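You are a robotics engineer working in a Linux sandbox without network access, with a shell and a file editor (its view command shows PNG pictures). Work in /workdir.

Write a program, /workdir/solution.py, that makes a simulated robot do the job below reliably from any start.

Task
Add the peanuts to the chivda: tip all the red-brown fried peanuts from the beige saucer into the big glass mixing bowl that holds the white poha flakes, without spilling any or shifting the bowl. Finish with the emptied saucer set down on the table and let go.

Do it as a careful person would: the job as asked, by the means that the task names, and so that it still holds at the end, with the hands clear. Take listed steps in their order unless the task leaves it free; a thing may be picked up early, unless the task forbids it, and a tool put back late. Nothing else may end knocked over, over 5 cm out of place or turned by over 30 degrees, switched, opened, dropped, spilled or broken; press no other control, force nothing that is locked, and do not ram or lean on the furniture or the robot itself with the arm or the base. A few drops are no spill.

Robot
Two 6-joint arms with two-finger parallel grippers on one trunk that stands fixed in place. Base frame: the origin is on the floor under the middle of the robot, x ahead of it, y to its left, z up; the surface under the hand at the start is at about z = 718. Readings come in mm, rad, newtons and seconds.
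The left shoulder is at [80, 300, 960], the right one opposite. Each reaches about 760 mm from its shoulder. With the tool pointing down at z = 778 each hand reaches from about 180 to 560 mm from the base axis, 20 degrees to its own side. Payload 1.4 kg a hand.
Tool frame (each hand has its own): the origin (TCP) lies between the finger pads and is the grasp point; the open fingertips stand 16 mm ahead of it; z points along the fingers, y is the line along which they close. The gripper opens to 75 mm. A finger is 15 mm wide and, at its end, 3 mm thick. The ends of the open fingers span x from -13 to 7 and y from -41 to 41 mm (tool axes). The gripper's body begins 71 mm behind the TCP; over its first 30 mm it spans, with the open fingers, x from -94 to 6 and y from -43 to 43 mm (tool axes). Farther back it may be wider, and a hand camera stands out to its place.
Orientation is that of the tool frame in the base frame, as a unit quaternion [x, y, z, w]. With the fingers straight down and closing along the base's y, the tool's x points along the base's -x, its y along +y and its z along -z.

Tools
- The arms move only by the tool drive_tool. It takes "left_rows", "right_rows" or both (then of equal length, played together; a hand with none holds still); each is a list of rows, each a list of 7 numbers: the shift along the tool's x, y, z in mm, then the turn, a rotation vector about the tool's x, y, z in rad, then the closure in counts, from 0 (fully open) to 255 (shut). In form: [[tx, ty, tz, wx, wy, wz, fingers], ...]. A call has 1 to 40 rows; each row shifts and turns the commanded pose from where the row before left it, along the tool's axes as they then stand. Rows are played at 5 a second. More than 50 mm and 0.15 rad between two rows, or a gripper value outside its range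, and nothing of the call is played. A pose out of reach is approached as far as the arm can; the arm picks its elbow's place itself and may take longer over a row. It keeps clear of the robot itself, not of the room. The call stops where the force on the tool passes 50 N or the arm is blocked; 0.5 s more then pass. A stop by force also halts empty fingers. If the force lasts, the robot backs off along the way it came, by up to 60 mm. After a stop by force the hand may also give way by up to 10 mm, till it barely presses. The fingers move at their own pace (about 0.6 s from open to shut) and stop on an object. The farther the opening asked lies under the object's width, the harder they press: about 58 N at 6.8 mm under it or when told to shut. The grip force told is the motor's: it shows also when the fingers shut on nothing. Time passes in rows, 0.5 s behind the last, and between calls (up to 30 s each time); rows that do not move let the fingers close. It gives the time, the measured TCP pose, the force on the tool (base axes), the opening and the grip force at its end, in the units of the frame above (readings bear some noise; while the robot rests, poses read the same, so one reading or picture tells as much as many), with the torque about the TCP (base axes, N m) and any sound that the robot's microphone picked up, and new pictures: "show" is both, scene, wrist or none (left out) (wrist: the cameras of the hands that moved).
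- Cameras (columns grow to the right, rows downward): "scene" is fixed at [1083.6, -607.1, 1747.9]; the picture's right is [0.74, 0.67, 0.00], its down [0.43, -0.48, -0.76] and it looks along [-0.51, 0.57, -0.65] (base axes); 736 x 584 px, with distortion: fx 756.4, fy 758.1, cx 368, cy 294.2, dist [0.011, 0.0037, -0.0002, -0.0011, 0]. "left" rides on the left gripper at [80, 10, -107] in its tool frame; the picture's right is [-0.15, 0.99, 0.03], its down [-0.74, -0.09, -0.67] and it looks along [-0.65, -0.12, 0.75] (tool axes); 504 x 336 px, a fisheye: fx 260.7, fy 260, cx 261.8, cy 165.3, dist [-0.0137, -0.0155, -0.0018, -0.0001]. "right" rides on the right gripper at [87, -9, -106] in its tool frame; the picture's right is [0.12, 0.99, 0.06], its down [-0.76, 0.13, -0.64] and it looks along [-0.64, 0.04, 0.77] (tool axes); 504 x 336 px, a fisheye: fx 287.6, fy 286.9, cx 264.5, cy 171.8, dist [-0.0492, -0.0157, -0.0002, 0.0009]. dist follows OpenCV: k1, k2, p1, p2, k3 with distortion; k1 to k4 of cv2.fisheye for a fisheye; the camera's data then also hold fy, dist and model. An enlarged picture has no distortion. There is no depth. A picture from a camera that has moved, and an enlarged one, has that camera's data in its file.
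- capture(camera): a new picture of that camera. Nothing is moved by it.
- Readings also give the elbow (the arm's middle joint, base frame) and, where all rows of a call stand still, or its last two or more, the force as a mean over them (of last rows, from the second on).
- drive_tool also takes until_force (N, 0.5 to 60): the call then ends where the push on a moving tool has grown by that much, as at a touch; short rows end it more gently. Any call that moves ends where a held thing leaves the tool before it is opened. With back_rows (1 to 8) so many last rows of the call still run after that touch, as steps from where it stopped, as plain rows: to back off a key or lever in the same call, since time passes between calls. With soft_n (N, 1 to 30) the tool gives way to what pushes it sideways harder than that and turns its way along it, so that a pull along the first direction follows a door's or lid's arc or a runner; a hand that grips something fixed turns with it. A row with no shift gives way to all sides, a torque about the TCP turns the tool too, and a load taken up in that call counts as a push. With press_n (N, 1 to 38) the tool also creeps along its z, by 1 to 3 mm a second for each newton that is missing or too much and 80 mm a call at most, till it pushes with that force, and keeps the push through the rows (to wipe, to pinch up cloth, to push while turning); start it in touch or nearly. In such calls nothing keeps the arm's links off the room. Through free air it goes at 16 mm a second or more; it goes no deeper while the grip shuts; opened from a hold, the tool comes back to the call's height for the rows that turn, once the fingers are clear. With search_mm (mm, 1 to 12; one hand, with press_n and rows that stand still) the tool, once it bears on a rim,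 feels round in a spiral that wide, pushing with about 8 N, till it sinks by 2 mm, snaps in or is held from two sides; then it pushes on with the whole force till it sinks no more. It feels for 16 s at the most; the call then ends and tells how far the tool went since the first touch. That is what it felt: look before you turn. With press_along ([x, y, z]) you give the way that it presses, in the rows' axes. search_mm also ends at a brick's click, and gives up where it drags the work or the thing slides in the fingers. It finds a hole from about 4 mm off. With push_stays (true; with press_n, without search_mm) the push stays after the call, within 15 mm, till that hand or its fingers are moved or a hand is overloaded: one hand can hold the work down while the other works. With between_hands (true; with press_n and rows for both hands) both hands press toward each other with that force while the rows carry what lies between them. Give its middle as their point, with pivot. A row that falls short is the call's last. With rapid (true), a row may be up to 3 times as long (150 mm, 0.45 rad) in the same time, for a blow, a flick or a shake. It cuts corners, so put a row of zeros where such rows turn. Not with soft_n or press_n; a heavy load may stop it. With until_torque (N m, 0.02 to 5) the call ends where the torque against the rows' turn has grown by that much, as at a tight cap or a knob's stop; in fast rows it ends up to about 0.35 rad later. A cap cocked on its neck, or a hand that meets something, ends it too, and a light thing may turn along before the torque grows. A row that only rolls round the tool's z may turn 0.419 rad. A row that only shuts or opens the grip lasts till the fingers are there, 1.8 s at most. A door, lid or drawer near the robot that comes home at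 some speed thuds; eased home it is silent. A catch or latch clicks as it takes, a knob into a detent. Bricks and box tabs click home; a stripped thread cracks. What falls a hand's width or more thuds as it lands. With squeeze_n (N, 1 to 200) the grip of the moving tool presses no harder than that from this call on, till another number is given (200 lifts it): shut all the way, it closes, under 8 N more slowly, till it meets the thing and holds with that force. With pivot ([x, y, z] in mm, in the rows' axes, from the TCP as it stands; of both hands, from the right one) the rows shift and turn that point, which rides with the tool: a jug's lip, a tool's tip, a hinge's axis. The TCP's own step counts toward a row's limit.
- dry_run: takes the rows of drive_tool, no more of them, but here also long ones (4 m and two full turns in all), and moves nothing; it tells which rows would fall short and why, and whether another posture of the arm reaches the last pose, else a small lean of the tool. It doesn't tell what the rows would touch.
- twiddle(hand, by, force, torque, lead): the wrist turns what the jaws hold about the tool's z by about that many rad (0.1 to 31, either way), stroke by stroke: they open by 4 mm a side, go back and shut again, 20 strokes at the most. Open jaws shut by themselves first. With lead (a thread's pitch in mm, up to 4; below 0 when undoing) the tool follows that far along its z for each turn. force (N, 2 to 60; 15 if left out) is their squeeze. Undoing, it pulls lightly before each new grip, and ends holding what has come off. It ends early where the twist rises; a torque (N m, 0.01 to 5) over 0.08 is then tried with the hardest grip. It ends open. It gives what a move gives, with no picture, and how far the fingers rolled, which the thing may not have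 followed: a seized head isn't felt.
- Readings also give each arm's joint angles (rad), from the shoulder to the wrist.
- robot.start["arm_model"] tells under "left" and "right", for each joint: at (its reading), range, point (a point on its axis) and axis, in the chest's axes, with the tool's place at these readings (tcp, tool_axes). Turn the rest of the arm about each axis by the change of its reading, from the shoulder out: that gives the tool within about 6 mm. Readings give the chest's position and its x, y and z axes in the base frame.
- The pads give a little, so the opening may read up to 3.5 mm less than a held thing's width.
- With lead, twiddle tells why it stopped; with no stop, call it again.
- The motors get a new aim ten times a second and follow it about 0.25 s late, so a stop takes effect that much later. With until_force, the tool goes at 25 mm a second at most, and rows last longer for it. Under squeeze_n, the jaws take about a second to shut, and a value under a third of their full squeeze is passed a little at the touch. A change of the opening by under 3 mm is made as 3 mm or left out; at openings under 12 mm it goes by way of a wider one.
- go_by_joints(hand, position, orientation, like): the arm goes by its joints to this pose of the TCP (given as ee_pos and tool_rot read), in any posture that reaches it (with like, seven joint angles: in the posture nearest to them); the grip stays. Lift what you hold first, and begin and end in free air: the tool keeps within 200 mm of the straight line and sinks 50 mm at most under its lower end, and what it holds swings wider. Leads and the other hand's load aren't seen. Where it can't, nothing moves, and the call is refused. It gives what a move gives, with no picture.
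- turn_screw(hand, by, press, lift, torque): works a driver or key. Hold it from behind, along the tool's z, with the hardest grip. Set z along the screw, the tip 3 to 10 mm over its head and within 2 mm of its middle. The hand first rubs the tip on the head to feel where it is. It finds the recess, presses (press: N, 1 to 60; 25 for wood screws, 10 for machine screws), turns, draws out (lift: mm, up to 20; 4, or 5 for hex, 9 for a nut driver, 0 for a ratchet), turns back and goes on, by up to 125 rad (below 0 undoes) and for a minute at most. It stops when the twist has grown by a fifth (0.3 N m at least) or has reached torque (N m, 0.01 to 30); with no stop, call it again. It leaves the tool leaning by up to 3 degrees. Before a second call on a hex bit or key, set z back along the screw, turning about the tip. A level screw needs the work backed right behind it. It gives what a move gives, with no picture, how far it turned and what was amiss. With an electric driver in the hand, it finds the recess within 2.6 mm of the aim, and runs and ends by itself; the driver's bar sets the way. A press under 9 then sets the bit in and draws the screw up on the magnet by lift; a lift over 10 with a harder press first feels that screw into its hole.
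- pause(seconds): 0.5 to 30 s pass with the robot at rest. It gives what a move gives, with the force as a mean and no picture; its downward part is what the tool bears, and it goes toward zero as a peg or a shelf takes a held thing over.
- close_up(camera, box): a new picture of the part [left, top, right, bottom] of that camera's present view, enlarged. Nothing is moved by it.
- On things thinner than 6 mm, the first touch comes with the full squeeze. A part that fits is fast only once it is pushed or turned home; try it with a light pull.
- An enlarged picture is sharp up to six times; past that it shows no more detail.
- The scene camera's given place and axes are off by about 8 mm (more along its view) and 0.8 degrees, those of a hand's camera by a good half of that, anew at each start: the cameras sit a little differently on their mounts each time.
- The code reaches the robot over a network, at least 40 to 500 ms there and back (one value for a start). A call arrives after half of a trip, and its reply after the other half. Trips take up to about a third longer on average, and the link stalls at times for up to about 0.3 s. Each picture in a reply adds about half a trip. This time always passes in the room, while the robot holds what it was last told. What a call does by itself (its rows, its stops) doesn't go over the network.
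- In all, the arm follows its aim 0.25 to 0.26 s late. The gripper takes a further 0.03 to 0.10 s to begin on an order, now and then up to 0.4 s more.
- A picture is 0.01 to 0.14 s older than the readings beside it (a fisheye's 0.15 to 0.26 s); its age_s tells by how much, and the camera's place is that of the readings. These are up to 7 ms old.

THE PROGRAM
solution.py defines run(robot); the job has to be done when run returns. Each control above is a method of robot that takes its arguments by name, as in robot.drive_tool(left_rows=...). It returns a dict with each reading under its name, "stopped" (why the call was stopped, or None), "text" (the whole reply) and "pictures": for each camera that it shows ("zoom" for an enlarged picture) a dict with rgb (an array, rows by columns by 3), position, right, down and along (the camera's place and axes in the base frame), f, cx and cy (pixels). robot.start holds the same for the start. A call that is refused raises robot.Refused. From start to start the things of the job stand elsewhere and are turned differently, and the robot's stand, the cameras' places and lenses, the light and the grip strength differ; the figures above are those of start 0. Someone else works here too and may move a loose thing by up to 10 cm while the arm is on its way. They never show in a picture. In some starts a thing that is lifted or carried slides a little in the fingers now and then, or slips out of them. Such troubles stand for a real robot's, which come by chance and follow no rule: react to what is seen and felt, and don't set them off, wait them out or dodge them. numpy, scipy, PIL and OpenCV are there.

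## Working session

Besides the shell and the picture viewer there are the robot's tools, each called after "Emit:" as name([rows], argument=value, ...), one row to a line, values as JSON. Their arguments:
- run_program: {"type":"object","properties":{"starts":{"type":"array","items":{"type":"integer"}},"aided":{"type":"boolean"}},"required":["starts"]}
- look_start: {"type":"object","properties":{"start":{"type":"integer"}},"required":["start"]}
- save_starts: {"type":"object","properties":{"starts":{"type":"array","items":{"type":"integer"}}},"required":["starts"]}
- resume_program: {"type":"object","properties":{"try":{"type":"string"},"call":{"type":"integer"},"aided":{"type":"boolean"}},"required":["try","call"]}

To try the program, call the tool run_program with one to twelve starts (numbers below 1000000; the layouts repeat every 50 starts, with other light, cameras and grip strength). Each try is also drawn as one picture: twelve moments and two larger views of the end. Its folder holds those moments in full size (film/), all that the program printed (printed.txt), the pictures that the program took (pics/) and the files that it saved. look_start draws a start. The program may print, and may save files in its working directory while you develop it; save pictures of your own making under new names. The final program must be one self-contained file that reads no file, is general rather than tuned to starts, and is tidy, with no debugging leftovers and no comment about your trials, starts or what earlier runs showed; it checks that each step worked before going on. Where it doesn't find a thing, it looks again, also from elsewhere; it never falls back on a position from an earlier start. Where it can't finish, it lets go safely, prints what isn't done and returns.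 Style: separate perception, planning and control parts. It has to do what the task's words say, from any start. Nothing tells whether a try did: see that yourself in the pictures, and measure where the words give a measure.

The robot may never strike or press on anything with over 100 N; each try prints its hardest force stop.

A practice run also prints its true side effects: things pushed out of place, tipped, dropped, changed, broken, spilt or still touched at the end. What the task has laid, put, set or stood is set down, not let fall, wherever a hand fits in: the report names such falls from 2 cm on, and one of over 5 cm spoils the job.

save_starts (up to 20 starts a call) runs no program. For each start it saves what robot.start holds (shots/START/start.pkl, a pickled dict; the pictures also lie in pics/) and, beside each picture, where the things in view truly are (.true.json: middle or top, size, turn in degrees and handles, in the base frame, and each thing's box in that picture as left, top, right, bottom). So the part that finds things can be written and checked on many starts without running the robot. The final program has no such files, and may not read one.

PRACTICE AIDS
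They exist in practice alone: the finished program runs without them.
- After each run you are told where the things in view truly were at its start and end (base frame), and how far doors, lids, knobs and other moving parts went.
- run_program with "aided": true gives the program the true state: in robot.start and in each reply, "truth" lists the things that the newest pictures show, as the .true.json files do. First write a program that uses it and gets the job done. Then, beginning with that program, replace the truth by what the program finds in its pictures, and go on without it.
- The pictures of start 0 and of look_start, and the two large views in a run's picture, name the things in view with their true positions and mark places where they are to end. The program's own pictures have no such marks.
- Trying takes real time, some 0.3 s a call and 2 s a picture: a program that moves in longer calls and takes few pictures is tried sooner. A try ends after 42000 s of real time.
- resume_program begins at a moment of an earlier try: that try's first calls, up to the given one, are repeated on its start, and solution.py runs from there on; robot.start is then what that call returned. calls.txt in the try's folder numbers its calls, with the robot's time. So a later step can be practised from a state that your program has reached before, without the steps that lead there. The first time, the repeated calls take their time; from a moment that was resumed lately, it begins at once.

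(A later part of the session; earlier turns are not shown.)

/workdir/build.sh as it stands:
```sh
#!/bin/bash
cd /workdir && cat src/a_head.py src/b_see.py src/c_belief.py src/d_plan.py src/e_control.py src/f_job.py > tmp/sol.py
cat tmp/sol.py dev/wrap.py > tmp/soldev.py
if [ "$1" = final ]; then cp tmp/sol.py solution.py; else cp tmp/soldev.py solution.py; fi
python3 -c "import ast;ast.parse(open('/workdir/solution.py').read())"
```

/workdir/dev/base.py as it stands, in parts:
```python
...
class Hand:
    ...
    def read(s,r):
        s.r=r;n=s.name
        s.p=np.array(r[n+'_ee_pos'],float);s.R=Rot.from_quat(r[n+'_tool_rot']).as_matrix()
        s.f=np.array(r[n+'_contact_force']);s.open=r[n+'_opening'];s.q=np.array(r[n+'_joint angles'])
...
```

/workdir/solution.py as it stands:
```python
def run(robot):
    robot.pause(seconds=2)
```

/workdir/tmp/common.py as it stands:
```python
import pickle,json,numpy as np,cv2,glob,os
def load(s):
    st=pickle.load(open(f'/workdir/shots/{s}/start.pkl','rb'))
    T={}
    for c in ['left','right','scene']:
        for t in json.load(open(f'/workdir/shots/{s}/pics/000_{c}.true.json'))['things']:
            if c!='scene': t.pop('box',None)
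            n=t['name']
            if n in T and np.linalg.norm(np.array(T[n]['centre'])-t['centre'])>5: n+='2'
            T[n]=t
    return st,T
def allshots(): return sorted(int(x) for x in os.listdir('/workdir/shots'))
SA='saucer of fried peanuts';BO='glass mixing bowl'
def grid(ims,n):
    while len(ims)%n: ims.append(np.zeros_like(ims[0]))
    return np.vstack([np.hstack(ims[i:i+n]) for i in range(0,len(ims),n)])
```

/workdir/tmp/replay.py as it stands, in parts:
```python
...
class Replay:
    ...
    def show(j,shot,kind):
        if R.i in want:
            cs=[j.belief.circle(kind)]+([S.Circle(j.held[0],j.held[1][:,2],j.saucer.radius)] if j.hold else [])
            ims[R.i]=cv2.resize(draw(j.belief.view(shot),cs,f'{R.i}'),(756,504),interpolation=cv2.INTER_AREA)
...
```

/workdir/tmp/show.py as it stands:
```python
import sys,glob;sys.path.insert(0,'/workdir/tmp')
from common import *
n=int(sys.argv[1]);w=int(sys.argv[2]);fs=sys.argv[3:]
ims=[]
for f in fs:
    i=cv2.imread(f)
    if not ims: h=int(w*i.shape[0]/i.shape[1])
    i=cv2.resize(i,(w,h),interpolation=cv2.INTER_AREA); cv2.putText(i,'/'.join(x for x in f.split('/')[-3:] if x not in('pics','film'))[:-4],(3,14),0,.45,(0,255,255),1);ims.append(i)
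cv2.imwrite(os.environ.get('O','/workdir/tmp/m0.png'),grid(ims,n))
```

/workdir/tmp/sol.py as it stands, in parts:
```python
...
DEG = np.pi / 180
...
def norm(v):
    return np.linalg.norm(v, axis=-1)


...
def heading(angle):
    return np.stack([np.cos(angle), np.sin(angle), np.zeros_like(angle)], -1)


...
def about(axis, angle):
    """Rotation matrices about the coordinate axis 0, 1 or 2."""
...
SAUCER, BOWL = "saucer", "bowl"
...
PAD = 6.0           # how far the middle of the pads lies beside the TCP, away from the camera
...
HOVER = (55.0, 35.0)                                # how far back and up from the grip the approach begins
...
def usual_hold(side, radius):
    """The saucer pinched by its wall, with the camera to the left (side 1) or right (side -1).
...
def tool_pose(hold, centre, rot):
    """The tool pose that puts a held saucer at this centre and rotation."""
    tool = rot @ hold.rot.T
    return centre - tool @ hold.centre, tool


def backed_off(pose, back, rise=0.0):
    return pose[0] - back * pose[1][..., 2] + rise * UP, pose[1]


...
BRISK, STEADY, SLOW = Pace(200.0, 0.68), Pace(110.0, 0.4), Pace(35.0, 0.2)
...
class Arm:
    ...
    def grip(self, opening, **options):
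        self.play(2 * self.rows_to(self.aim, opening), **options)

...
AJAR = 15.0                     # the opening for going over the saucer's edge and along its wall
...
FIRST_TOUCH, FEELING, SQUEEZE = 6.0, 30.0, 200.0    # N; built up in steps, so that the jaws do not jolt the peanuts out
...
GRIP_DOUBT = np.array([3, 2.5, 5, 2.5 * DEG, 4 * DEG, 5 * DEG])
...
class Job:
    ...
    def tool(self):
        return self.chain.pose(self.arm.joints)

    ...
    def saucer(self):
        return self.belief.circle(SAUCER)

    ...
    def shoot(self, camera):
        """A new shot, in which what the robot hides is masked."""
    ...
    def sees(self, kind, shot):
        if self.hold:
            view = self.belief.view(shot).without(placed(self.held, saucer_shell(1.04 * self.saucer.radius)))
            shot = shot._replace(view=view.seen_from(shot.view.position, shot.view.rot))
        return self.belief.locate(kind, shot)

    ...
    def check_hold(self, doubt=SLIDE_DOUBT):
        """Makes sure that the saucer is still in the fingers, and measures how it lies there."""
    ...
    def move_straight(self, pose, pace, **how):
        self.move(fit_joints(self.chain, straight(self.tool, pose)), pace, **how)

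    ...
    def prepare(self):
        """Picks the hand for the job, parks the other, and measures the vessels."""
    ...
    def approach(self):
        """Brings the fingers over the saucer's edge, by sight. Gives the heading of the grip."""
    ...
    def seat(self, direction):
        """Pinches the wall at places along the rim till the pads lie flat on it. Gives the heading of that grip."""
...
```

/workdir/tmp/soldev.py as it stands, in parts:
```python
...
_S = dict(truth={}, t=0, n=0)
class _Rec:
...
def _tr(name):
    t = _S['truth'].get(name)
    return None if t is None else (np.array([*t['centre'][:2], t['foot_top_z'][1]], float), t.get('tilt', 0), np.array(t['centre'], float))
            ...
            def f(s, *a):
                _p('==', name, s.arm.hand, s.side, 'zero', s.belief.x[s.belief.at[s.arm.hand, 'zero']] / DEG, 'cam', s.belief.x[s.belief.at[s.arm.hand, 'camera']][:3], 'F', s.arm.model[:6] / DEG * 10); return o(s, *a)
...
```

```bash
cd /workdir && python3 - <<'EOF'
import glob,re,subprocess
fs=[]
for s in (13,18,26,10,22):
    d=f'runs/051_start{s}'
    calls=[l for l in open(d+'/calls.txt')]
    n=int(re.search(r'^G (\d+)',open(d+'/printed.txt').read(),re.M)[1])
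    k=sum('capture' in l for l in calls[:n])
    p=[f for f in sorted(glob.glob(d+'/pics/*.png')) if '/000_' not in f]
    fs+=p[k-3:k]
subprocess.run(['python3','tmp/show.py','3','420']+fs)
EOF
head -3 runs/051_start13/calls.txt
```

```text
1 0.1 s capture
2 4.9 s drive_tool
3 4.9 s capture
```

View /workdir/tmp/m0.png

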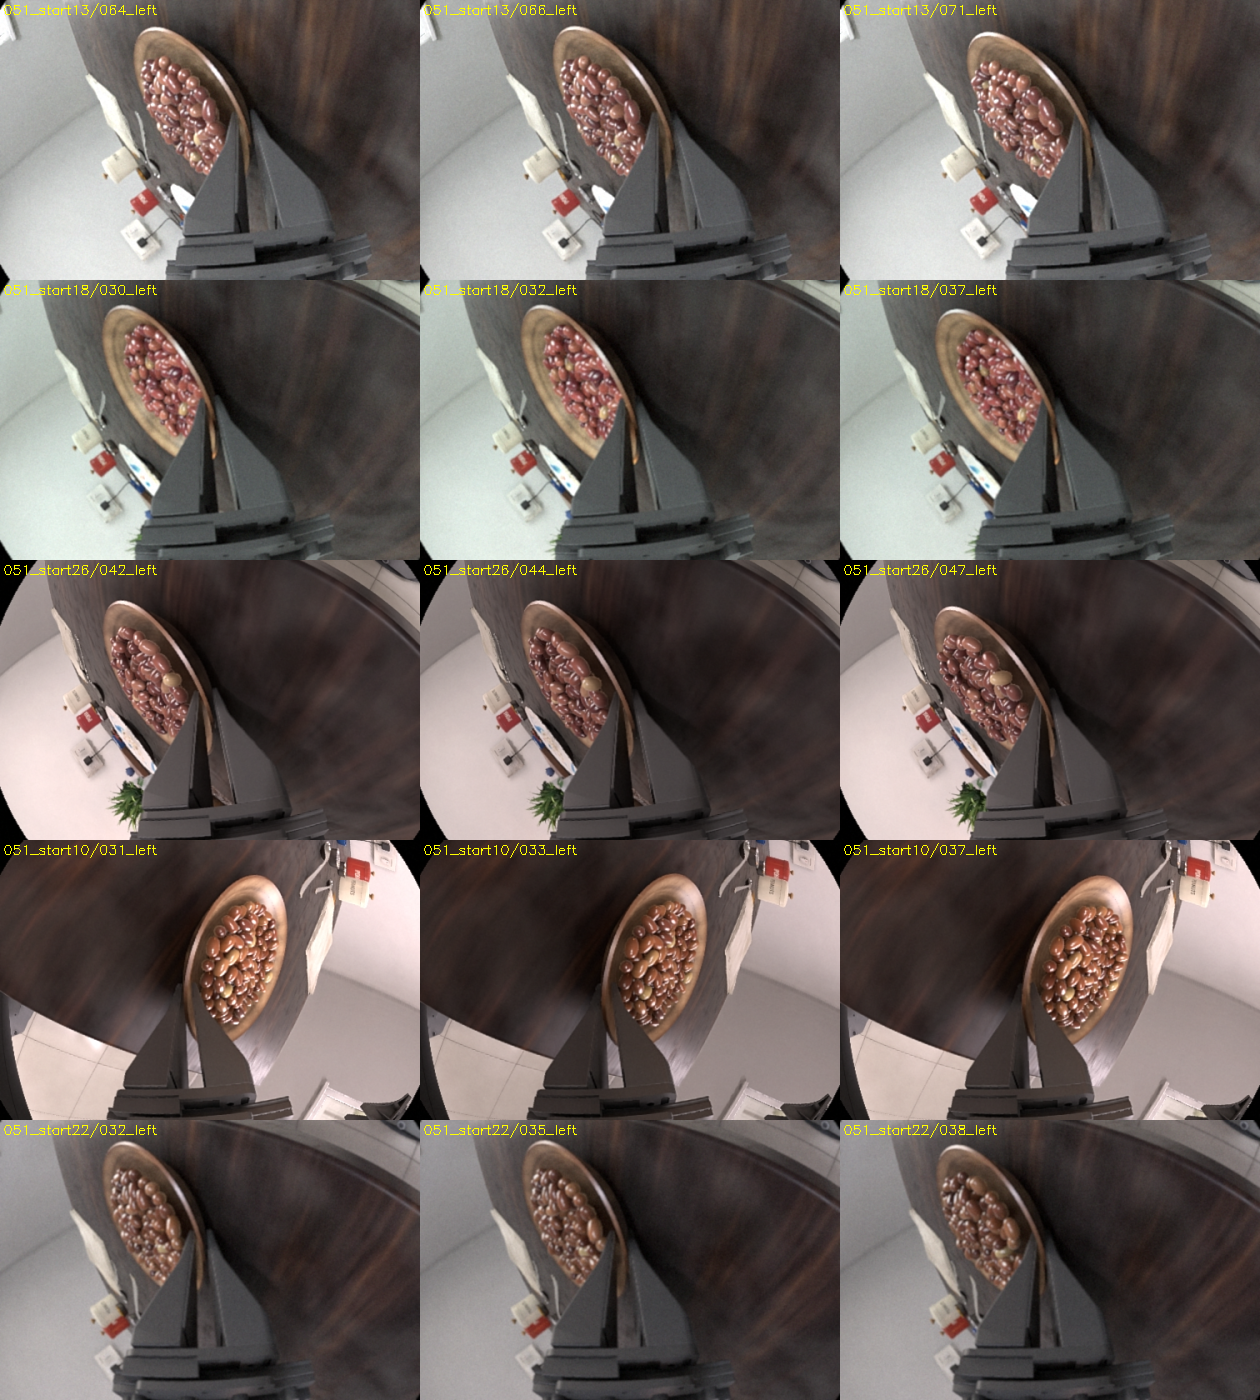

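```bash
cd /workdir && cat > dev/griptest.py <<'EOF'

def _run(robot):
    global SQUEEZE
    job = Job(robot); job.prepare(); o = globals()['plan_grip']; SQUEEZE = 30.0
    try:
      for dh, sq in ((0, 2.0), (22, 1.0)):
        globals()['plan_grip'] = lambda *a: (lambda g: g._replace(heading=g.heading + job.side * dh * DEG))(o(*a))
        try:
            direction = job.seat(job.approach()); o0 = job.arm.opening
            job.arm.grip(0.0, squeeze_n=sq); o1 = job.arm.opening; f1 = _S['last'][job.arm.hand + '_gripper_force']
            job.shoot(job.arm.hand); c0 = _tr(_SA)[2]; p0 = job.tool
            job.move_straight(backed_off(job.tool, -8.0), SLOW, free=False); e = (job.tool[0] - p0[0]) @ job.tool[1] * [1, job.side, 1]; o15 = job.arm.opening
            job.shoot(job.arm.hand); c1 = _tr(_SA)[2]; t1 = _tr(_SA)[1]
            job.arm.grip(0.0, squeeze_n=6.0); o2 = job.arm.opening; job.arm.grip(0.0, squeeze_n=30.0); o3 = job.arm.opening
            job.hold = usual_hold(job.side, job.saucer.radius); job.hold = job.hold._replace(centre=job.hold.centre - [0, 0, 5]); job.check_hold(GRIP_DOUBT)
            tcp = ([-PAD, 0, 0] - job.hold.centre) @ job.hold.rot
            print('G', _S['n'], 'op', o0, o1, o15, o2, o3, 'f', f1, 'went', e, 'drag %.0f' % ((c1 - c0) @ heading(direction)), 'tilt', t1, _tr(_SA)[1], 'bite %.0f' % ((job.saucer.radius - norm(tcp[:2]) - tcp[2]) * .71))
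        except Setback as e: print('G Setback', e)
        job.hold = None; job.arm.grip(9.0); job.move_straight(backed_off(job.tool, 8), SLOW, free=False); job.arm.grip(AJAR); job.move_straight(backed_off(job.tool, HOVER[0]), SLOW, load=0.0)
    finally: globals()['plan_grip'] = o
EOF
cat > tmp/g3.py <<'EOF'
import glob,re,subprocess,sys
fs=[];n0=int(sys.argv[2])
for d in sorted(glob.glob(f'runs/{sys.argv[1]}*')):
    calls=[l for l in open(d+'/calls.txt')]
    n=int(re.search(r'^G (\d+)',open(d+'/printed.txt').read(),re.M)[1])
    k=sum('capture' in l for l in calls[:n])
    p=[f for f in sorted(glob.glob(d+'/pics/*.png')) if '/000_' not in f]
    fs+=p[k-n0:k]
subprocess.run(['python3','tmp/show.py',str(n0),str(min(504,1600//n0))]+fs)
EOF
./build.sh; cat dev/griptest.py >> solution.py
```

```text
(no output)
```

Emit:
run_program(starts=[13,26,31,22], aided=true)

```text
start 13: the program ran to its end; ended at 99 s after 76 calls; force stops 0; side effects: none; picture: runs/056_start13/film.png
truly, at the start (base frame, mm): saucer of fried peanuts middle [371.0, -83.0, 753.0], turned 67.0 degrees; glass mixing bowl middle [682.0, 178.0, 804.0], turned -29.0 degrees; saucer of chana dal middle [538.0, 457.0, 750.0], turned -90.0 degrees; spoon middle [586.0, -247.0, 748.0], turned 1.0 degrees; teaspoon middle [621.0, -316.0, 746.0], turned 18.0 degrees; napkin middle [627.0, -439.0, 741.0], its own corners [[524.0, -352.0, 740.0], [525.0, -358.0, 741.0], [531.0, -356.0, 742.0], [534.0, -353.0, 744.0]], 26% lying open; steel snack bowl middle [447.0, 577.0, 760.0], turned -99.0 degrees; round wooden board middle [660.0, 177.0, 752.0], turned -85.0 degrees; openwork place mat middle [680.0, 181.0, 740.0], turned -85.0 degrees; flowered plate middle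 [638.0, -83.0, 751.0], turned -57.0 degrees; salt cup middle [723.0, -225.0, 750.0], turned -59.0 degrees; artificial fir tree middle [762.0, 335.0, 823.0], turned -85.0 degrees; steel snack bowl middle [621.0, 581.0, 760.0], turned -63.0 degrees; kitchen scale tare button middle [409.0, 688.0, 758.0], slid to -0.0 (shut 0.0, open 2.0); turmeric cup middle [782.0, -347.0, 750.0], turned -141.0 degrees; chilli cup middle [758.0, -157.0, 750.0], turned -37.0 degrees
truly, at the end (base frame, mm): saucer of fried peanuts middle [382.0, -85.0, 753.0], turned 75.0 degrees; glass mixing bowl middle [682.0, 178.0, 804.0], turned -29.0 degrees; flowered plate middle [638.0, -83.0, 751.0], turned -57.0 degrees; round wooden board middle [660.0, 177.0, 752.0], turned -85.0 degrees; openwork place mat middle [680.0, 181.0, 740.0], turned -85.0 degrees; spoon middle [586.0, -247.0, 748.0], turned 1.0 degrees; artificial spider plant middle [780.0, -11.0, 834.0], turned -85.0 degrees; chilli cup middle [758.0, -157.0, 750.0], turned -37.0 degrees; teaspoon middle [621.0, -316.0, 746.0], turned 18.0 degrees; salt cup middle [723.0, -225.0, 750.0], turned -59.0 degrees
truly, parts that move: kitchen scale tare button slides from 0 (shut) to 2 (open) mm: -0 at the start, -0 to -0 on the way, -0 at the end
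                                                                                                                                                                                                                                                                                                                                                                                                                                                                                                                                                                                                                                                                                                                                                                                                                                                                                                                                                                                                                                                                                                                                                                                                                                                                                                                                                                                                                                                                                                                                                                                                                                                                                                                                                                                                                                                                                                                                                                                                                                                                                                                                                                                                                                                                                                                                                                                                                                                                                                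                                                                                           end 98.6

start 26: the program ran to its end; ended at 111 s after 86 calls; force stops 0; side effects: none; picture: runs/056_start26/film.png
truly, at the start (base frame, mm): saucer of fried peanuts middle [391.0, -52.0, 828.0], turned 135.0 degrees; glass mixing bowl middle [757.0, 130.0, 884.0], turned -22.0 degrees; saucer of chana dal middle [563.0, 430.0, 825.0], turned -109.0 degrees; spoon middle [641.0, -329.0, 823.0], turned 41.0 degrees; teaspoon middle [681.0, -405.0, 821.0], turned 13.0 degrees; steel snack bowl middle [556.0, 603.0, 835.0], turned -121.0 degrees; flowered plate middle [711.0, -141.0, 825.0], turned -56.0 degrees; round wooden board middle [727.0, 146.0, 827.0], turned -84.0 degrees; openwork place mat middle [749.0, 152.0, 814.0], turned -84.0 degrees; steel snack bowl middle [676.0, 571.0, 835.0], turned -64.0 degrees; napkin middle [710.0, -535.0, 815.0], its own corners [[594.0, -442.0, 814.0], [595.0, -449.0, 815.0], [602.0, -446.0, 816.0], [605.0, -443.0, 817.0]], 26% lying open; kitchen scale tare button middle [499.0, 705.0, 833.0], slid to -0.0 (shut 0.0, open 2.0); artificial fir tree middle [834.0, 324.0, 899.0], turned -84.0 degrees
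truly, at the end (base frame, mm): saucer of fried peanuts middle [397.0, -69.0, 828.0], turned 129.0 degrees; glass mixing bowl middle [757.0, 130.0, 884.0], turned -22.0 degrees; round wooden board middle [727.0, 146.0, 827.0], turned -84.0 degrees; flowered plate middle [711.0, -141.0, 825.0], turned -56.0 degrees; openwork place mat middle [749.0, 152.0, 814.0], turned -84.0 degrees; spoon middle [641.0, -329.0, 823.0], turned 41.0 degrees; saucer of chana dal middle [563.0, 430.0, 825.0], turned -109.0 degrees
truly, parts that move: kitchen scale tare button slides from 0 (shut) to 2 (open) mm: -0 at the start, -0 to -0 on the way, -0 at the end
                                                                                                                                                                                                                                                                                                                                                                                                                                                                                                                                                                                                                                                                                                                                                                                                                                                                                                                                                                                                                                                                                                                                                                                                                                                                                                                                                                                                                                                                                                                                                                                                                                                                                                                                                                                                           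                                                                                                                                                                                                                                                                                                                                                                                                                                                                                                                                                                                                                                                                                                                                                                               end 110.8

start 31: the program ran to its end; ended at 108 s after 72 calls; force stops 0; side effects: none; picture: runs/056_start31/film.png
truly, at the start (base frame, mm): saucer of fried peanuts middle [312.0, -212.0, 743.0], turned -62.0 degrees; glass mixing bowl middle [665.0, 36.0, 793.0], turned -87.0 degrees; saucer of chana dal middle [519.0, 388.0, 740.0], turned -60.0 degrees; spoon middle [537.0, -347.0, 737.0], turned 16.0 degrees; teaspoon middle [553.0, -407.0, 736.0], turned -3.0 degrees; flowered plate middle [597.0, -184.0, 740.0], turned -61.0 degrees; steel snack bowl middle [517.0, 534.0, 749.0], turned -63.0 degrees; napkin middle [560.0, -545.0, 731.0], its own corners [[462.0, -450.0, 730.0], [461.0, -456.0, 731.0], [469.0, -454.0, 732.0], [472.0, -451.0, 733.0]], 26% lying open; salt cup middle [678.0, -398.0, 740.0], turned -52.0 degrees; steel snack bowl middle [648.0, 483.0, 749.0], turned -69.0 degrees; round wooden board middle [638.0, 78.0, 741.0], turned -89.0 degrees; chilli cup middle [722.0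, -253.0, 740.0], turned -47.0 degrees; kitchen scale tare button middle [465.0, 637.0, 747.0], slid to -0.0 (shut 0.0, open 2.0); artificial fir tree middle [753.0, 232.0, 811.0], turned -89.0 degrees; openwork place mat middle [659.0, 81.0, 730.0], turned -89.0 degrees; artificial spider plant middle [746.0, -121.0, 824.0], turned -89.0 degrees
truly, at the end (base frame, mm): saucer of fried peanuts middle [314.0, -203.0, 743.0], turned -64.0 degrees; glass mixing bowl middle [665.0, 36.0, 793.0], turned -87.0 degrees; spoon middle [537.0, -347.0, 737.0], turned 16.0 degrees; teaspoon middle [553.0, -407.0, 736.0], turned -3.0 degrees; flowered plate middle [597.0, -184.0, 740.0], turned -61.0 degrees; napkin middle [560.0, -545.0, 731.0], its own corners [[462.0, -450.0, 730.0], [461.0, -456.0, 731.0], [469.0, -454.0, 732.0], [472.0, -451.0, 733.0]], 26% lying open; salt cup middle [678.0, -398.0, 740.0], turned -52.0 degrees; chilli cup middle [722.0, -253.0, 740.0], turned -47.0 degrees; saucer of chana dal middle [519.0, 388.0, 740.0], turned -60.0 degrees; artificial spider plant middle [746.0, -121.0, 824.0], turned -89.0 degrees
truly, parts that move: kitchen scale tare button slides from 0 (shut) to 2 (open) mm: -0 at the start, -0 to -0 on the way, -0 at the end
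                                                                                                                                                                                                                                                                                                                                                                                                                                                                                                                                                                                                                                                                                                                                                                                                                                                                                                                                                                                                                                                                                                                                                                                                                                                                                                                                                                                                                                                                                                                                                                                                                                                                                                                                                                                                                                                                                                                                                                                                                                                                                                                                                                                                                                                                                                                                                                                                                                                                                                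                                                                                          end 107.9

start 22: the program ran to its end; ended at 104 s after 60 calls; force stops 0; side effects: none; picture: runs/056_start22/film.png
truly, at the start (base frame, mm): saucer of fried peanuts middle [348.0, -149.0, 760.0], turned 66.0 degrees; glass mixing bowl middle [687.0, 138.0, 810.0], turned 6.0 degrees; saucer of chana dal middle [528.0, 440.0, 757.0], turned -121.0 degrees; teaspoon middle [632.0, -327.0, 753.0], turned 4.0 degrees; spoon middle [621.0, -249.0, 755.0], turned 2.0 degrees; napkin middle [630.0, -449.0, 748.0], its own corners [[530.0, -359.0, 747.0], [530.0, -365.0, 748.0], [537.0, -362.0, 749.0], [540.0, -360.0, 750.0]], 26% lying open; steel snack bowl middle [501.0, 599.0, 767.0], turned -91.0 degrees; round wooden board middle [683.0, 169.0, 758.0], turned -87.0 degrees; flowered plate middle [653.0, -91.0, 757.0], turned -59.0 degrees; openwork place mat middle [703.0, 173.0, 747.0], turned -87.0 degrees; salt cup middle [754.0, -289.0, 757.0], turned -47.0 degrees; steel snack bowl middle [673.0, 554.0, 767.0], turned -94.0 degrees; artificial fir tree middle [790.0, 325.0, 827.0], turned -87.0 degrees; chilli cup middle [790.0, -195.0, 757.0], turned -80.0 degrees; kitchen scale tare button middle [512.0, 700.0, 764.0], slid to -0.0 (shut 0.0, open 2.0)
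truly, at the end (base frame, mm): saucer of fried peanuts middle [352.0, -161.0, 760.0], turned 69.0 degrees; glass mixing bowl middle [687.0, 138.0, 810.0], turned 6.0 degrees; flowered plate middle [653.0, -91.0, 757.0], turned -59.0 degrees; spoon middle [621.0, -249.0, 755.0], turned 2.0 degrees; round wooden board middle [683.0, 169.0, 758.0], turned -87.0 degrees; teaspoon middle [632.0, -327.0, 753.0], turned 4.0 degrees; openwork place mat middle [703.0, 173.0, 747.0], turned -87.0 degrees; artificial spider plant middle [797.0, -24.0, 838.0], turned -87.0 degrees
truly, parts that move: kitchen scale tare button slides from 0 (shut) to 2 (open) mm: -0 at the start, -0 to -0 on the way, -0 at the end
                                                                                                                                                                                                                                                                                                                                                                                                                                                                                                                                                                                                                                                                                                                                                                                                                                                                                                                                                                                                                                                                                                                                                                                                                                                                                                                                                                                                                                                                                                                                                                                                                                                                                                                                                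                                                                                                                                                                                                                                                                                                                                                                                                                                                                                                                                                                                                                                                                                                                                                                                                                                          end 103.7
```

```bash
cd /workdir && grep -H '^G\|Error' runs/056*/printed.txt | sed 's/runs.056_start//; s/.printed.txt//'; python3 tmp/g3.py 056 3
```

```text
13:G 41 op 3.8 4.2 4.2 4.2 3.8 f 6.3 went [-3.1  5.5  6.7] drag 9 tilt 2 3 bite 1
13:G 72 op 3.8 4.2 4.2 4.2 3.8 f 5.0 went [-5.6  5.5  5.7] drag 7 tilt 3 3 bite 1
22:G 27 op 3.8 4.2 4.2 4.2 3.8 f 6.2 went [-1.4  5.5  6.5] drag 9 tilt 2 2 bite 3
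22:G 56 op 3.6 3.8 3.9 3.9 3.6 f 5.3 went [-2.4  4.8  6.4] drag 8 tilt 2 2 bite 3
26:G 57 op 4.6 5.1 5.1 5.1 4.6 f 5.7 went [-1.3  3.7  6.4] drag 8 tilt 3 4 bite 4
26:G 82 op 3.8 4.2 4.2 4.2 3.8 f 5.9 went [-3.6  6.6  6.9] drag 8 tilt 3 3 bite 2
31:G 35 op 4.0 4.3 4.3 4.3 4.0 f 6.0 went [-0.3  2.8  3.4] drag 2 tilt 1 2 bite 5
31:G 68 op 4.0 4.3 4.3 4.3 4.0 f 5.7 went [-0.5  3.2  4.7] drag 4 tilt 2 2 bite 0
```

View /workdir/tmp/m0.png

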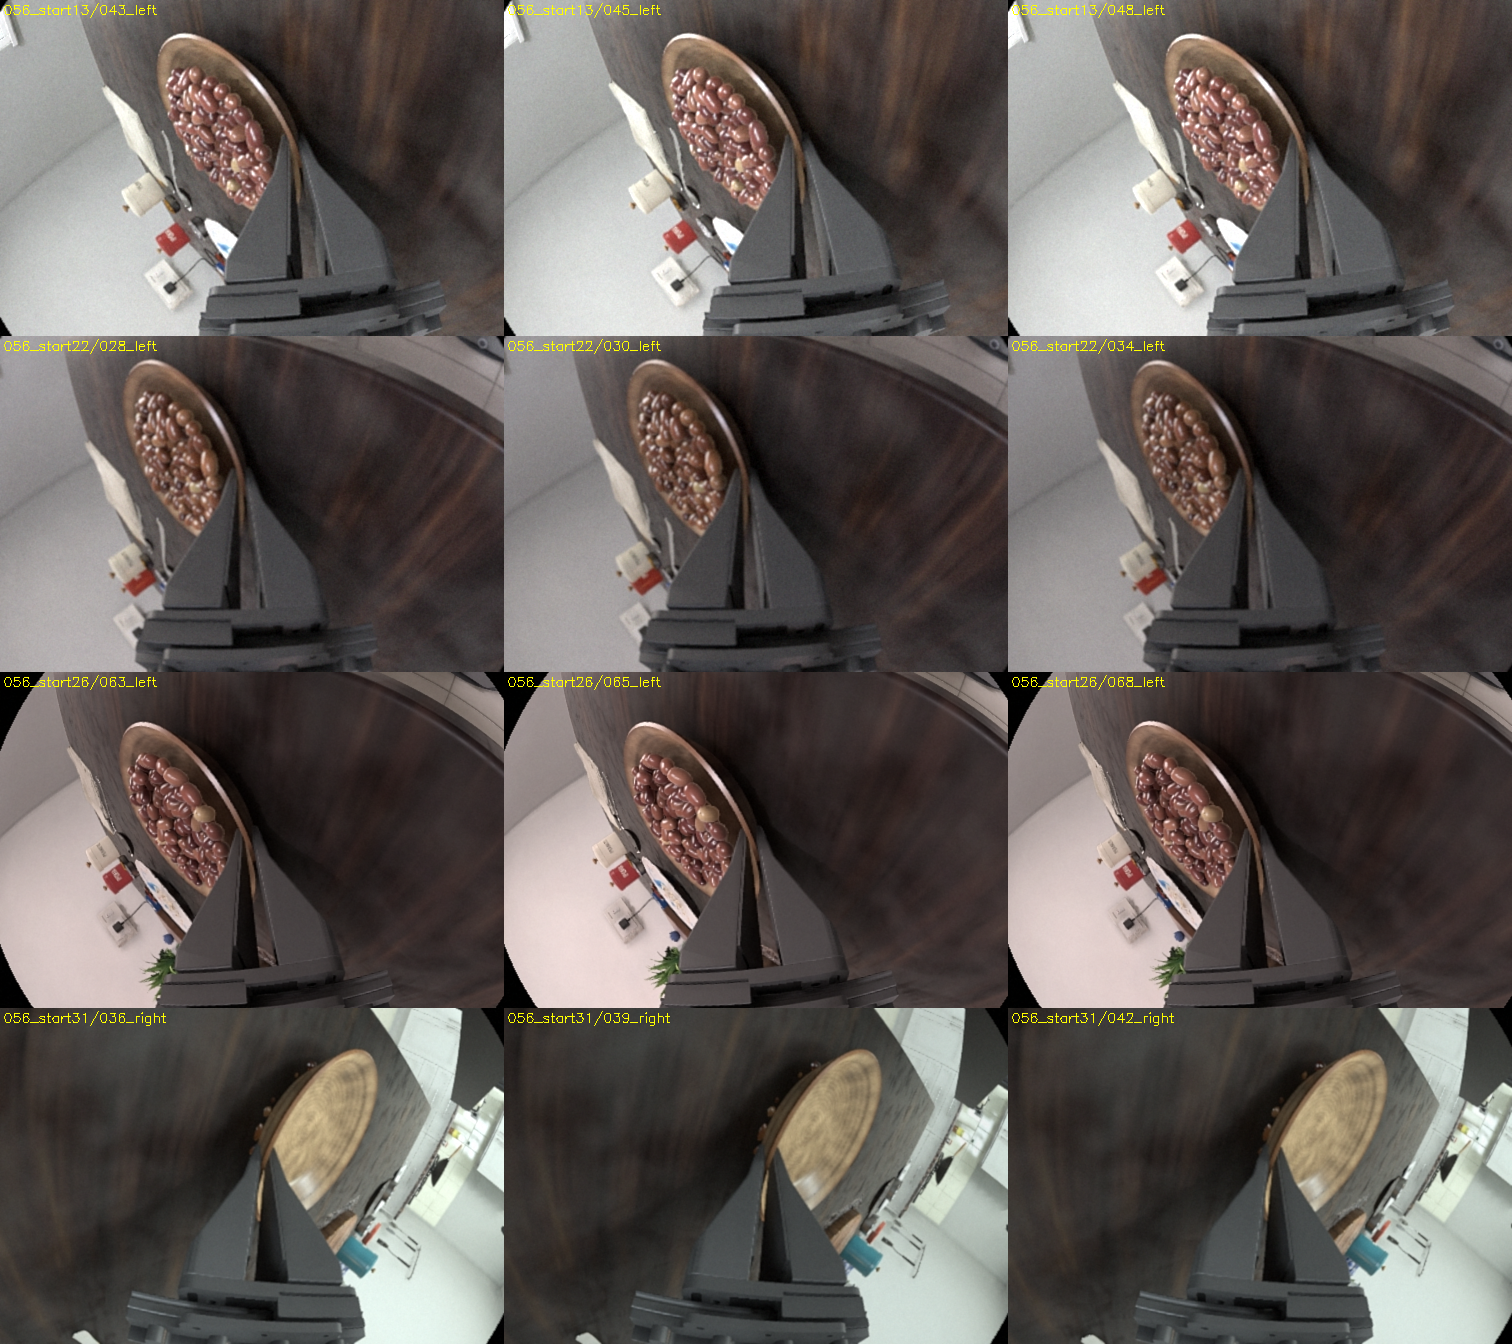

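```bash
cd /workdir && cat > dev/griptest.py <<'EOF'

def _run(robot):
    global SQUEEZE
    job = Job(robot); job.prepare(); o = globals()['plan_grip']; SQUEEZE = 30.0
    try:
      for dh, drag in ((0, 7.0), (40, -6.0)):
        globals()['plan_grip'] = lambda *a: (lambda g: g._replace(heading=g.heading + job.side * dh * DEG))(o(*a))
        try:
            direction = job.seat(job.approach()); o0 = job.arm.opening
            job.arm.grip(7.0); o1 = job.arm.opening
            job.shoot(job.arm.hand); c0 = _tr(_SA)[2]; p0 = job.tool
            p = backed_off(job.tool, -8.0)
            job.move_straight((p[0] + drag * heading(direction), p[1]), SLOW, free=False); e = (job.tool[0] - p0[0]) @ job.tool[1] * [1, job.side, 1]
            job.shoot(job.arm.hand); c1 = _tr(_SA)[2]; t1 = _tr(_SA)[1]
            job.arm.grip(0.0, squeeze_n=6.0); o2 = job.arm.opening; job.shoot(job.arm.hand); job.arm.grip(0.0, squeeze_n=30.0); o3 = job.arm.opening
            job.hold = usual_hold(job.side, job.saucer.radius); job.hold = job.hold._replace(centre=job.hold.centre - [0, 0, 5]); job.check_hold(GRIP_DOUBT)
            tcp = ([-PAD, 0, 0] - job.hold.centre) @ job.hold.rot
            print('G', _S['n'], 'op', o0, o1, o2, o3, 'went', e, 'drag %.0f' % ((c1 - c0) @ heading(direction)), 'tilt', t1, _tr(_SA)[1], 'bite %.0f' % ((job.saucer.radius - norm(tcp[:2]) - tcp[2]) * .71))
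        except Setback as e: print('G Setback', e)
        job.hold = None; job.arm.grip(9.0); job.move_straight(backed_off(job.tool, 8), SLOW, free=False); job.arm.grip(AJAR); job.move_straight(backed_off(job.tool, HOVER[0]), SLOW, load=0.0)
    finally: globals()['plan_grip'] = o
EOF
cat > tmp/g3.py <<'EOF'
import glob,re,sys,cv2,numpy as np
rows=[];n0=int(sys.argv[2])
for d in sorted(glob.glob(f'runs/{sys.argv[1]}*')):
    calls=[l for l in open(d+'/calls.txt')]
    for n in re.findall(r'^G (\d+)',open(d+'/printed.txt').read(),re.M):
        k=sum('capture' in l for l in calls[:int(n)])
        p=[f for f in sorted(glob.glob(d+'/pics/*.png')) if '/000_' not in f]
        rows.append(np.hstack([cv2.putText(cv2.resize(cv2.imread(f)[20:230,140:330],None,fx=1.4,fy=1.4),f[9:-4].replace('pics/',''),(2,12),0,.45,(0,255,255)) for f in p[k-n0:k]]))
cv2.imwrite('tmp/m0.png',np.vstack(rows))
EOF
./build.sh; cat dev/griptest.py >> solution.py
```

```text
(no output)
```

Emit:
run_program(starts=[13,26,22], aided=true)

```text
start 13: the program ran to its end; ended at 158 s after 135 calls; force stops 0; side effects: none; picture: runs/057_start13/film.png
truly, at the start (base frame, mm): saucer of fried peanuts middle [371.0, -83.0, 753.0], turned 67.0 degrees; glass mixing bowl middle [682.0, 178.0, 804.0], turned -29.0 degrees; saucer of chana dal middle [538.0, 457.0, 750.0], turned -90.0 degrees; spoon middle [586.0, -247.0, 748.0], turned 1.0 degrees; teaspoon middle [621.0, -316.0, 746.0], turned 18.0 degrees; napkin middle [627.0, -439.0, 741.0], its own corners [[524.0, -352.0, 740.0], [525.0, -358.0, 741.0], [531.0, -356.0, 742.0], [534.0, -353.0, 744.0]], 26% lying open; steel snack bowl middle [447.0, 577.0, 760.0], turned -99.0 degrees; round wooden board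 middle [660.0, 177.0, 752.0], turned -85.0 degrees; openwork place mat middle [680.0, 181.0, 740.0], turned -85.0 degrees; flowered plate middle [638.0, -83.0, 751.0], turned -57.0 degrees; salt cup middle [723.0, -225.0, 750.0], turned -59.0 degrees; artificial fir tree middle [762.0, 335.0, 823.0], turned -85.0 degrees; steel snack bowl middle [621.0, 581.0, 760.0], turned -63.0 degrees; kitchen scale tare button middle [409.0, 688.0, 758.0], slid to -0.0 (shut 0.0, open 2.0); turmeric cup middle [782.0, -347.0, 750.0], turned -141.0 degrees; chilli cup middle [758.0, -157.0, 750.0], turned -37.0 degrees
truly, at the end (base frame, mm): saucer of fried peanuts middle [386.0, -94.0, 753.0], turned 73.0 degrees; glass mixing bowl middle [682.0, 178.0, 804.0], turned -29.0 degrees; flowered plate middle [638.0, -83.0, 751.0], turned -57.0 degrees; round wooden board middle [660.0, 177.0, 752.0], turned -85.0 degrees; spoon middle [586.0, -247.0, 748.0], turned 1.0 degrees; openwork place mat middle [680.0, 181.0, 740.0], turned -85.0 degrees; artificial spider plant middle [780.0, -11.0, 834.0], turned -85.0 degrees; chilli cup middle [758.0, -157.0, 750.0], turned -37.0 degrees; salt cup middle [723.0, -225.0, 750.0], turned -59.0 degrees; teaspoon middle [621.0, -316.0, 746.0], turned 18.0 degrees; artificial parsley plant middle [845.0, 61.0, 808.0], turned -85.0 degrees
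truly, parts that move: kitchen scale tare button slides from 0 (shut) to 2 (open) mm: -0 at the start, -0 to -0 on the way, -0 at the end
                                                                                                                                                                                                                                                                                                                                                                                                                                                                                                                                                                                                                                                                                                                                                                                                                                                                                                                                                                                                                                                                                                                                                                                                                                                                                                                                                                                                                                                                                                                                                                                                                                                                                                                                                                                                                                                                                                                                                                                                                                                                                                                                                                                                                                                                                                                                                     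                                                                                                                                                                                                                                     end 157.7

start 26: the program ran to its end; ended at 102 s after 76 calls; force stops 0; side effects: none; picture: runs/057_start26/film.png
truly, at the start (base frame, mm): saucer of fried peanuts middle [391.0, -52.0, 828.0], turned 135.0 degrees; glass mixing bowl middle [757.0, 130.0, 884.0], turned -22.0 degrees; saucer of chana dal middle [563.0, 430.0, 825.0], turned -109.0 degrees; spoon middle [641.0, -329.0, 823.0], turned 41.0 degrees; teaspoon middle [681.0, -405.0, 821.0], turned 13.0 degrees; steel snack bowl middle [556.0, 603.0, 835.0], turned -121.0 degrees; flowered plate middle [711.0, -141.0, 825.0], turned -56.0 degrees; round wooden board middle [727.0, 146.0, 827.0], turned -84.0 degrees; openwork place mat middle [749.0, 152.0, 814.0], turned -84.0 degrees; steel snack bowl middle [676.0, 571.0, 835.0], turned -64.0 degrees; napkin middle [710.0, -535.0, 815.0], its own corners [[594.0, -442.0, 814.0], [595.0, -449.0, 815.0], [602.0, -446.0, 816.0], [605.0, -443.0, 817.0]], 26% lying open; kitchen scale tare button middle [499.0, 705.0, 833.0], slid to -0.0 (shut 0.0, open 2.0); artificial fir tree middle [834.0, 324.0, 899.0], turned -84.0 degrees
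truly, at the end (base frame, mm): saucer of fried peanuts middle [392.0, -55.0, 828.0], turned 134.0 degrees; glass mixing bowl middle [757.0, 130.0, 884.0], turned -22.0 degrees; round wooden board middle [727.0, 146.0, 827.0], turned -84.0 degrees; flowered plate middle [711.0, -141.0, 825.0], turned -56.0 degrees; openwork place mat middle [749.0, 152.0, 814.0], turned -84.0 degrees; saucer of chana dal middle [563.0, 430.0, 825.0], turned -109.0 degrees; spoon middle [641.0, -329.0, 823.0], turned 41.0 degrees
truly, parts that move: kitchen scale tare button slides from 0 (shut) to 2 (open) mm: -0 at the start, -0 to -0 on the way, -0 at the end
                                                                                                                                                                                                                                                                                                                                                                                                                                                                                                                                                                                                                                                                                                                                                                                                                                                                                                                                                                                                                                                                                                                                                                                                                                                                                                                                                                                                                                                                                                                                                                                                                                                                                                                                                                                                           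                                                                                                                                                                                                                                                                                                                                                                                                                                                                                                                                                                                                                                                                                                                                                                               end 102.5

start 22: the program ran to its end; ended at 110 s after 66 calls; force stops 0; side effects: none; picture: runs/057_start22/film.png
truly, at the start (base frame, mm): saucer of fried peanuts middle [348.0, -149.0, 760.0], turned 66.0 degrees; glass mixing bowl middle [687.0, 138.0, 810.0], turned 6.0 degrees; saucer of chana dal middle [528.0, 440.0, 757.0], turned -121.0 degrees; teaspoon middle [632.0, -327.0, 753.0], turned 4.0 degrees; spoon middle [621.0, -249.0, 755.0], turned 2.0 degrees; napkin middle [630.0, -449.0, 748.0], its own corners [[530.0, -359.0, 747.0], [530.0, -365.0, 748.0], [537.0, -362.0, 749.0], [540.0, -360.0, 750.0]], 26% lying open; steel snack bowl middle [501.0, 599.0, 767.0], turned -91.0 degrees; round wooden board middle [683.0, 169.0, 758.0], turned -87.0 degrees; flowered plate middle [653.0, -91.0, 757.0], turned -59.0 degrees; openwork place mat middle [703.0, 173.0, 747.0], turned -87.0 degrees; salt cup middle [754.0, -289.0, 757.0], turned -47.0 degrees; steel snack bowl middle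 [673.0, 554.0, 767.0], turned -94.0 degrees; artificial fir tree middle [790.0, 325.0, 827.0], turned -87.0 degrees; chilli cup middle [790.0, -195.0, 757.0], turned -80.0 degrees; kitchen scale tare button middle [512.0, 700.0, 764.0], slid to -0.0 (shut 0.0, open 2.0)
truly, at the end (base frame, mm): saucer of fried peanuts middle [352.0, -148.0, 760.0], turned 73.0 degrees; glass mixing bowl middle [687.0, 138.0, 810.0], turned 6.0 degrees; flowered plate middle [653.0, -91.0, 757.0], turned -59.0 degrees; spoon middle [621.0, -249.0, 755.0], turned 2.0 degrees; round wooden board middle [683.0, 169.0, 758.0], turned -87.0 degrees; teaspoon middle [632.0, -327.0, 753.0], turned 4.0 degrees; artificial spider plant middle [797.0, -24.0, 838.0], turned -87.0 degrees; openwork place mat middle [703.0, 173.0, 747.0], turned -87.0 degrees; chilli cup middle [790.0, -195.0, 757.0], turned -80.0 degrees; salt cup middle [754.0, -289.0, 757.0], turned -47.0 degrees
truly, parts that move: kitchen scale tare button slides from 0 (shut) to 2 (open) mm: -0 at the start, -0 to -0 on the way, -0 at the end
                                                                                                                                                                                                                                                                                                                                                                                                                                                                                                                                                                                                                                                                                                                                                                                                                                                                                                                                                                                                                                                                                                                                                                                                                                                                                                                                  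                                                                                                                                                                                                                                                                                                                                                                                                                                                                                                                                                                                                                                                                                                                                                                                                                                                                                                                                                                                                                                                                                                                                                                                                                                                        end 109.6
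```

```bash
cd /workdir && grep -H '^G\|Error' runs/057*/printed.txt | sed 's/runs.057_start//; s/.printed.txt//'; python3 tmp/g3.py 057 4
```

```text
13:G 62 op 4.2 8.4 4.6 4.6 went [-0.7  6.4 10.9] drag 6 tilt 0 2 bite 8
13:G 131 op 4.6 7.2 4.2 4.2 went [-2.2 -0.7  1.1] drag 0 tilt 0 2 bite 4
22:G 30 op 3.8 7.5 4.9 4.5 went [ 0.2  5.2 12.6] drag 4 tilt 0 2 bite 10
22:G 62 op 4.0 6.2 4.2 4.0 went [-0.3  0.3  1.4] drag 0 tilt 0 2 bite 6
26:G 46 op 3.8 8.0 5.4 5.0 went [ 0.6  4.8 13. ] drag 3 tilt 0 4 bite 10
26:G 72 op 4.2 6.2 4.6 4.2 went [-0.6 -1.4  1.6] drag 0 tilt 2 3 bite 4
```

View /workdir/tmp/m0.png

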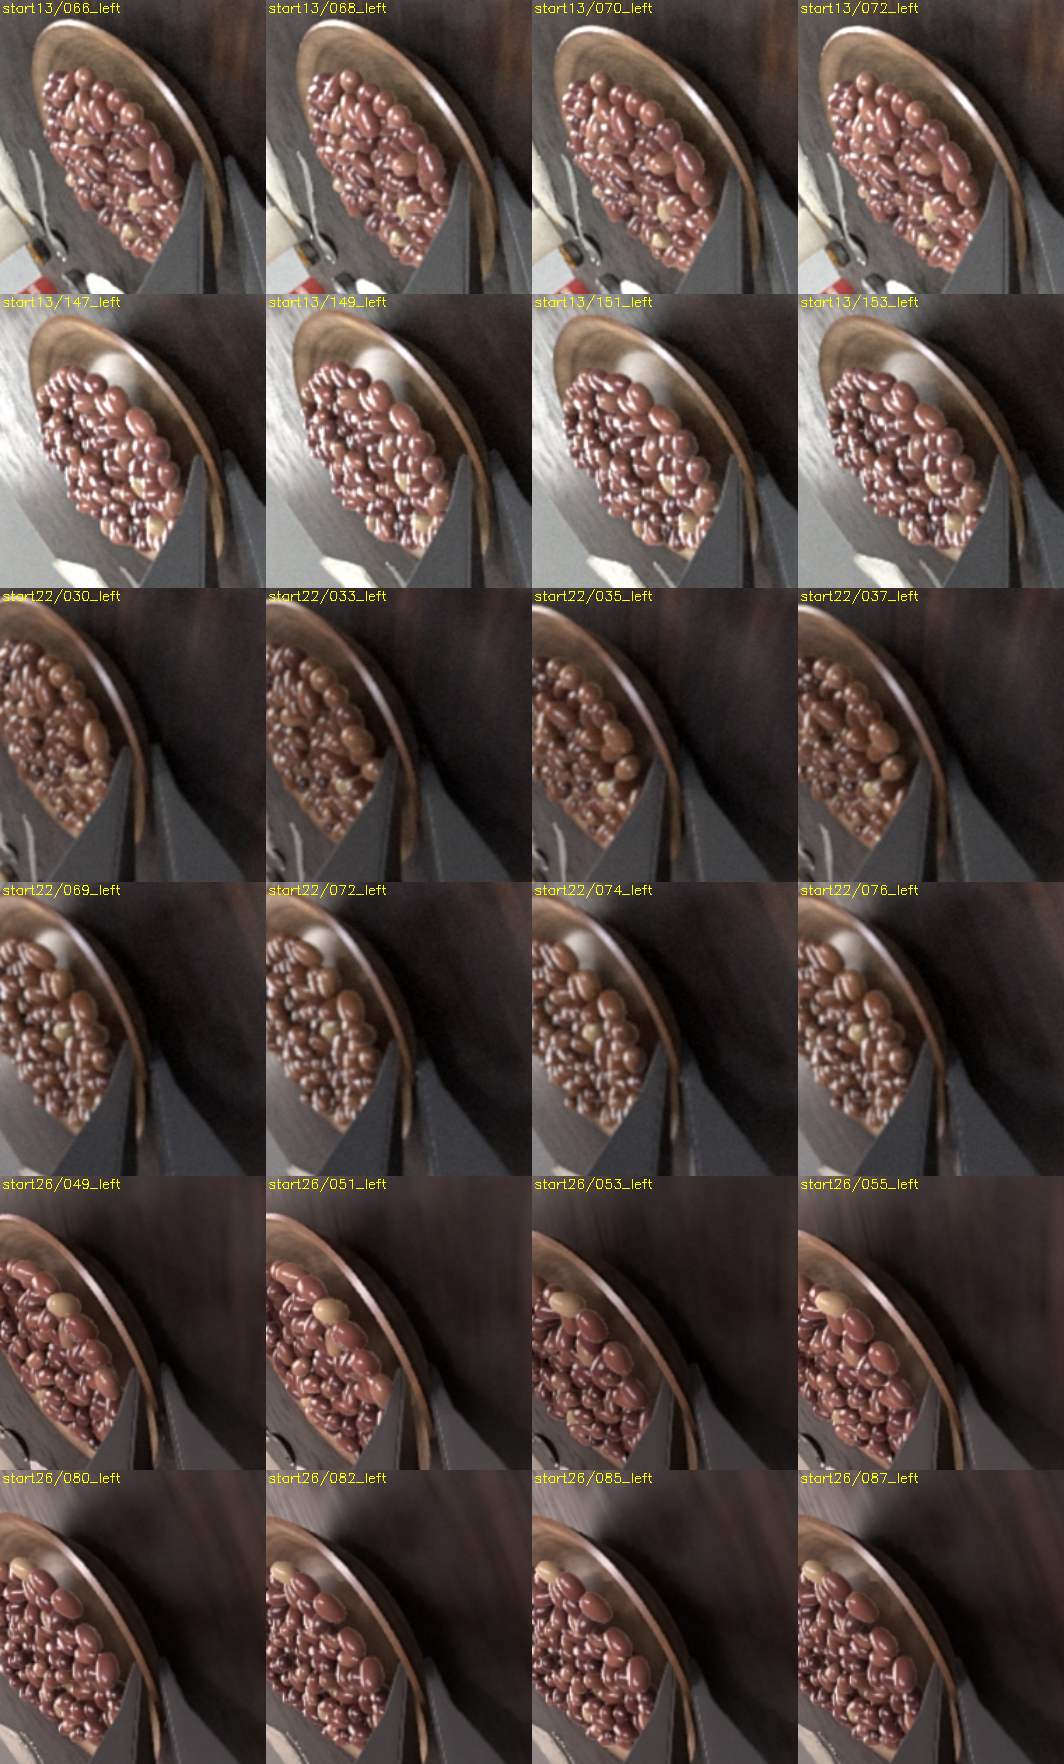

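```bash
cd /workdir && cat > dev/griptest.py <<'EOF'

def _run(robot):
    global SQUEEZE
    job = Job(robot); job.prepare(); SQUEEZE = 30.0; home = job.saucer.centre.copy()
    for k in range(6):
        try:
            direction = job.seat(job.approach()); o0 = job.arm.opening; n0 = _S['n']
            job.arm.grip(7.0); o1 = job.arm.opening
            job.shoot(job.arm.hand); c0 = _tr(_SA)[2]; p0 = job.tool
            p = backed_off(job.tool, -8.0)
            job.move_straight((p[0] + 8 * heading(direction), p[1]), SLOW, free=False); e = (job.tool[0] - p0[0]) @ job.tool[1] * [1, job.side, 1]
            ok = job.sees(SAUCER, job.shoot(job.arm.hand)); c1 = _tr(_SA)[2]; t1 = _tr(_SA)[1]
            job.arm.grip(0.0, squeeze_n=6.0); o2 = job.arm.opening; job.arm.grip(0.0, squeeze_n=30.0); o3 = job.arm.opening
            job.arm.grip(0.0, squeeze_n=200.0)
            job.hold = usual_hold(job.side, job.saucer.radius); job.hold = job.hold._replace(centre=job.hold.centre - [0, 0, 8]); job.check_hold(GRIP_DOUBT)
            tcp = ([-PAD, 0, 0] - job.hold.centre) @ job.hold.rot
            print('G', n0, 'op', o0, o1, o2, o3, job.arm.opening, 'went', e.round(), 'drag %.0f' % ((c1 - c0) @ heading(direction)), 'tilt', t1, _tr(_SA)[1], 'bite %.0f' % ((job.saucer.radius - norm(tcp[:2]) - tcp[2]) * .71), '' if ok else 'unseen')
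            c, R = job.held
            job.move_straight(tool_pose(job.hold, np.r_[home[:2], c[2] + 1], about(2, job.side * 30 * DEG) @ R), SLOW, free=False)
        except Setback as e: print('G Setback', e)
        job.hold = None; job.arm.grip(9.0); job.move_straight(backed_off(job.tool, 8), SLOW, free=False); job.arm.grip(AJAR); job.move_straight(backed_off(job.tool, HOVER[0]), SLOW, load=0.0)
        job.sees(SAUCER, job.shoot(job.arm.hand))
EOF
./build.sh; cat dev/griptest.py >> solution.py
```

```text
(no output)
```

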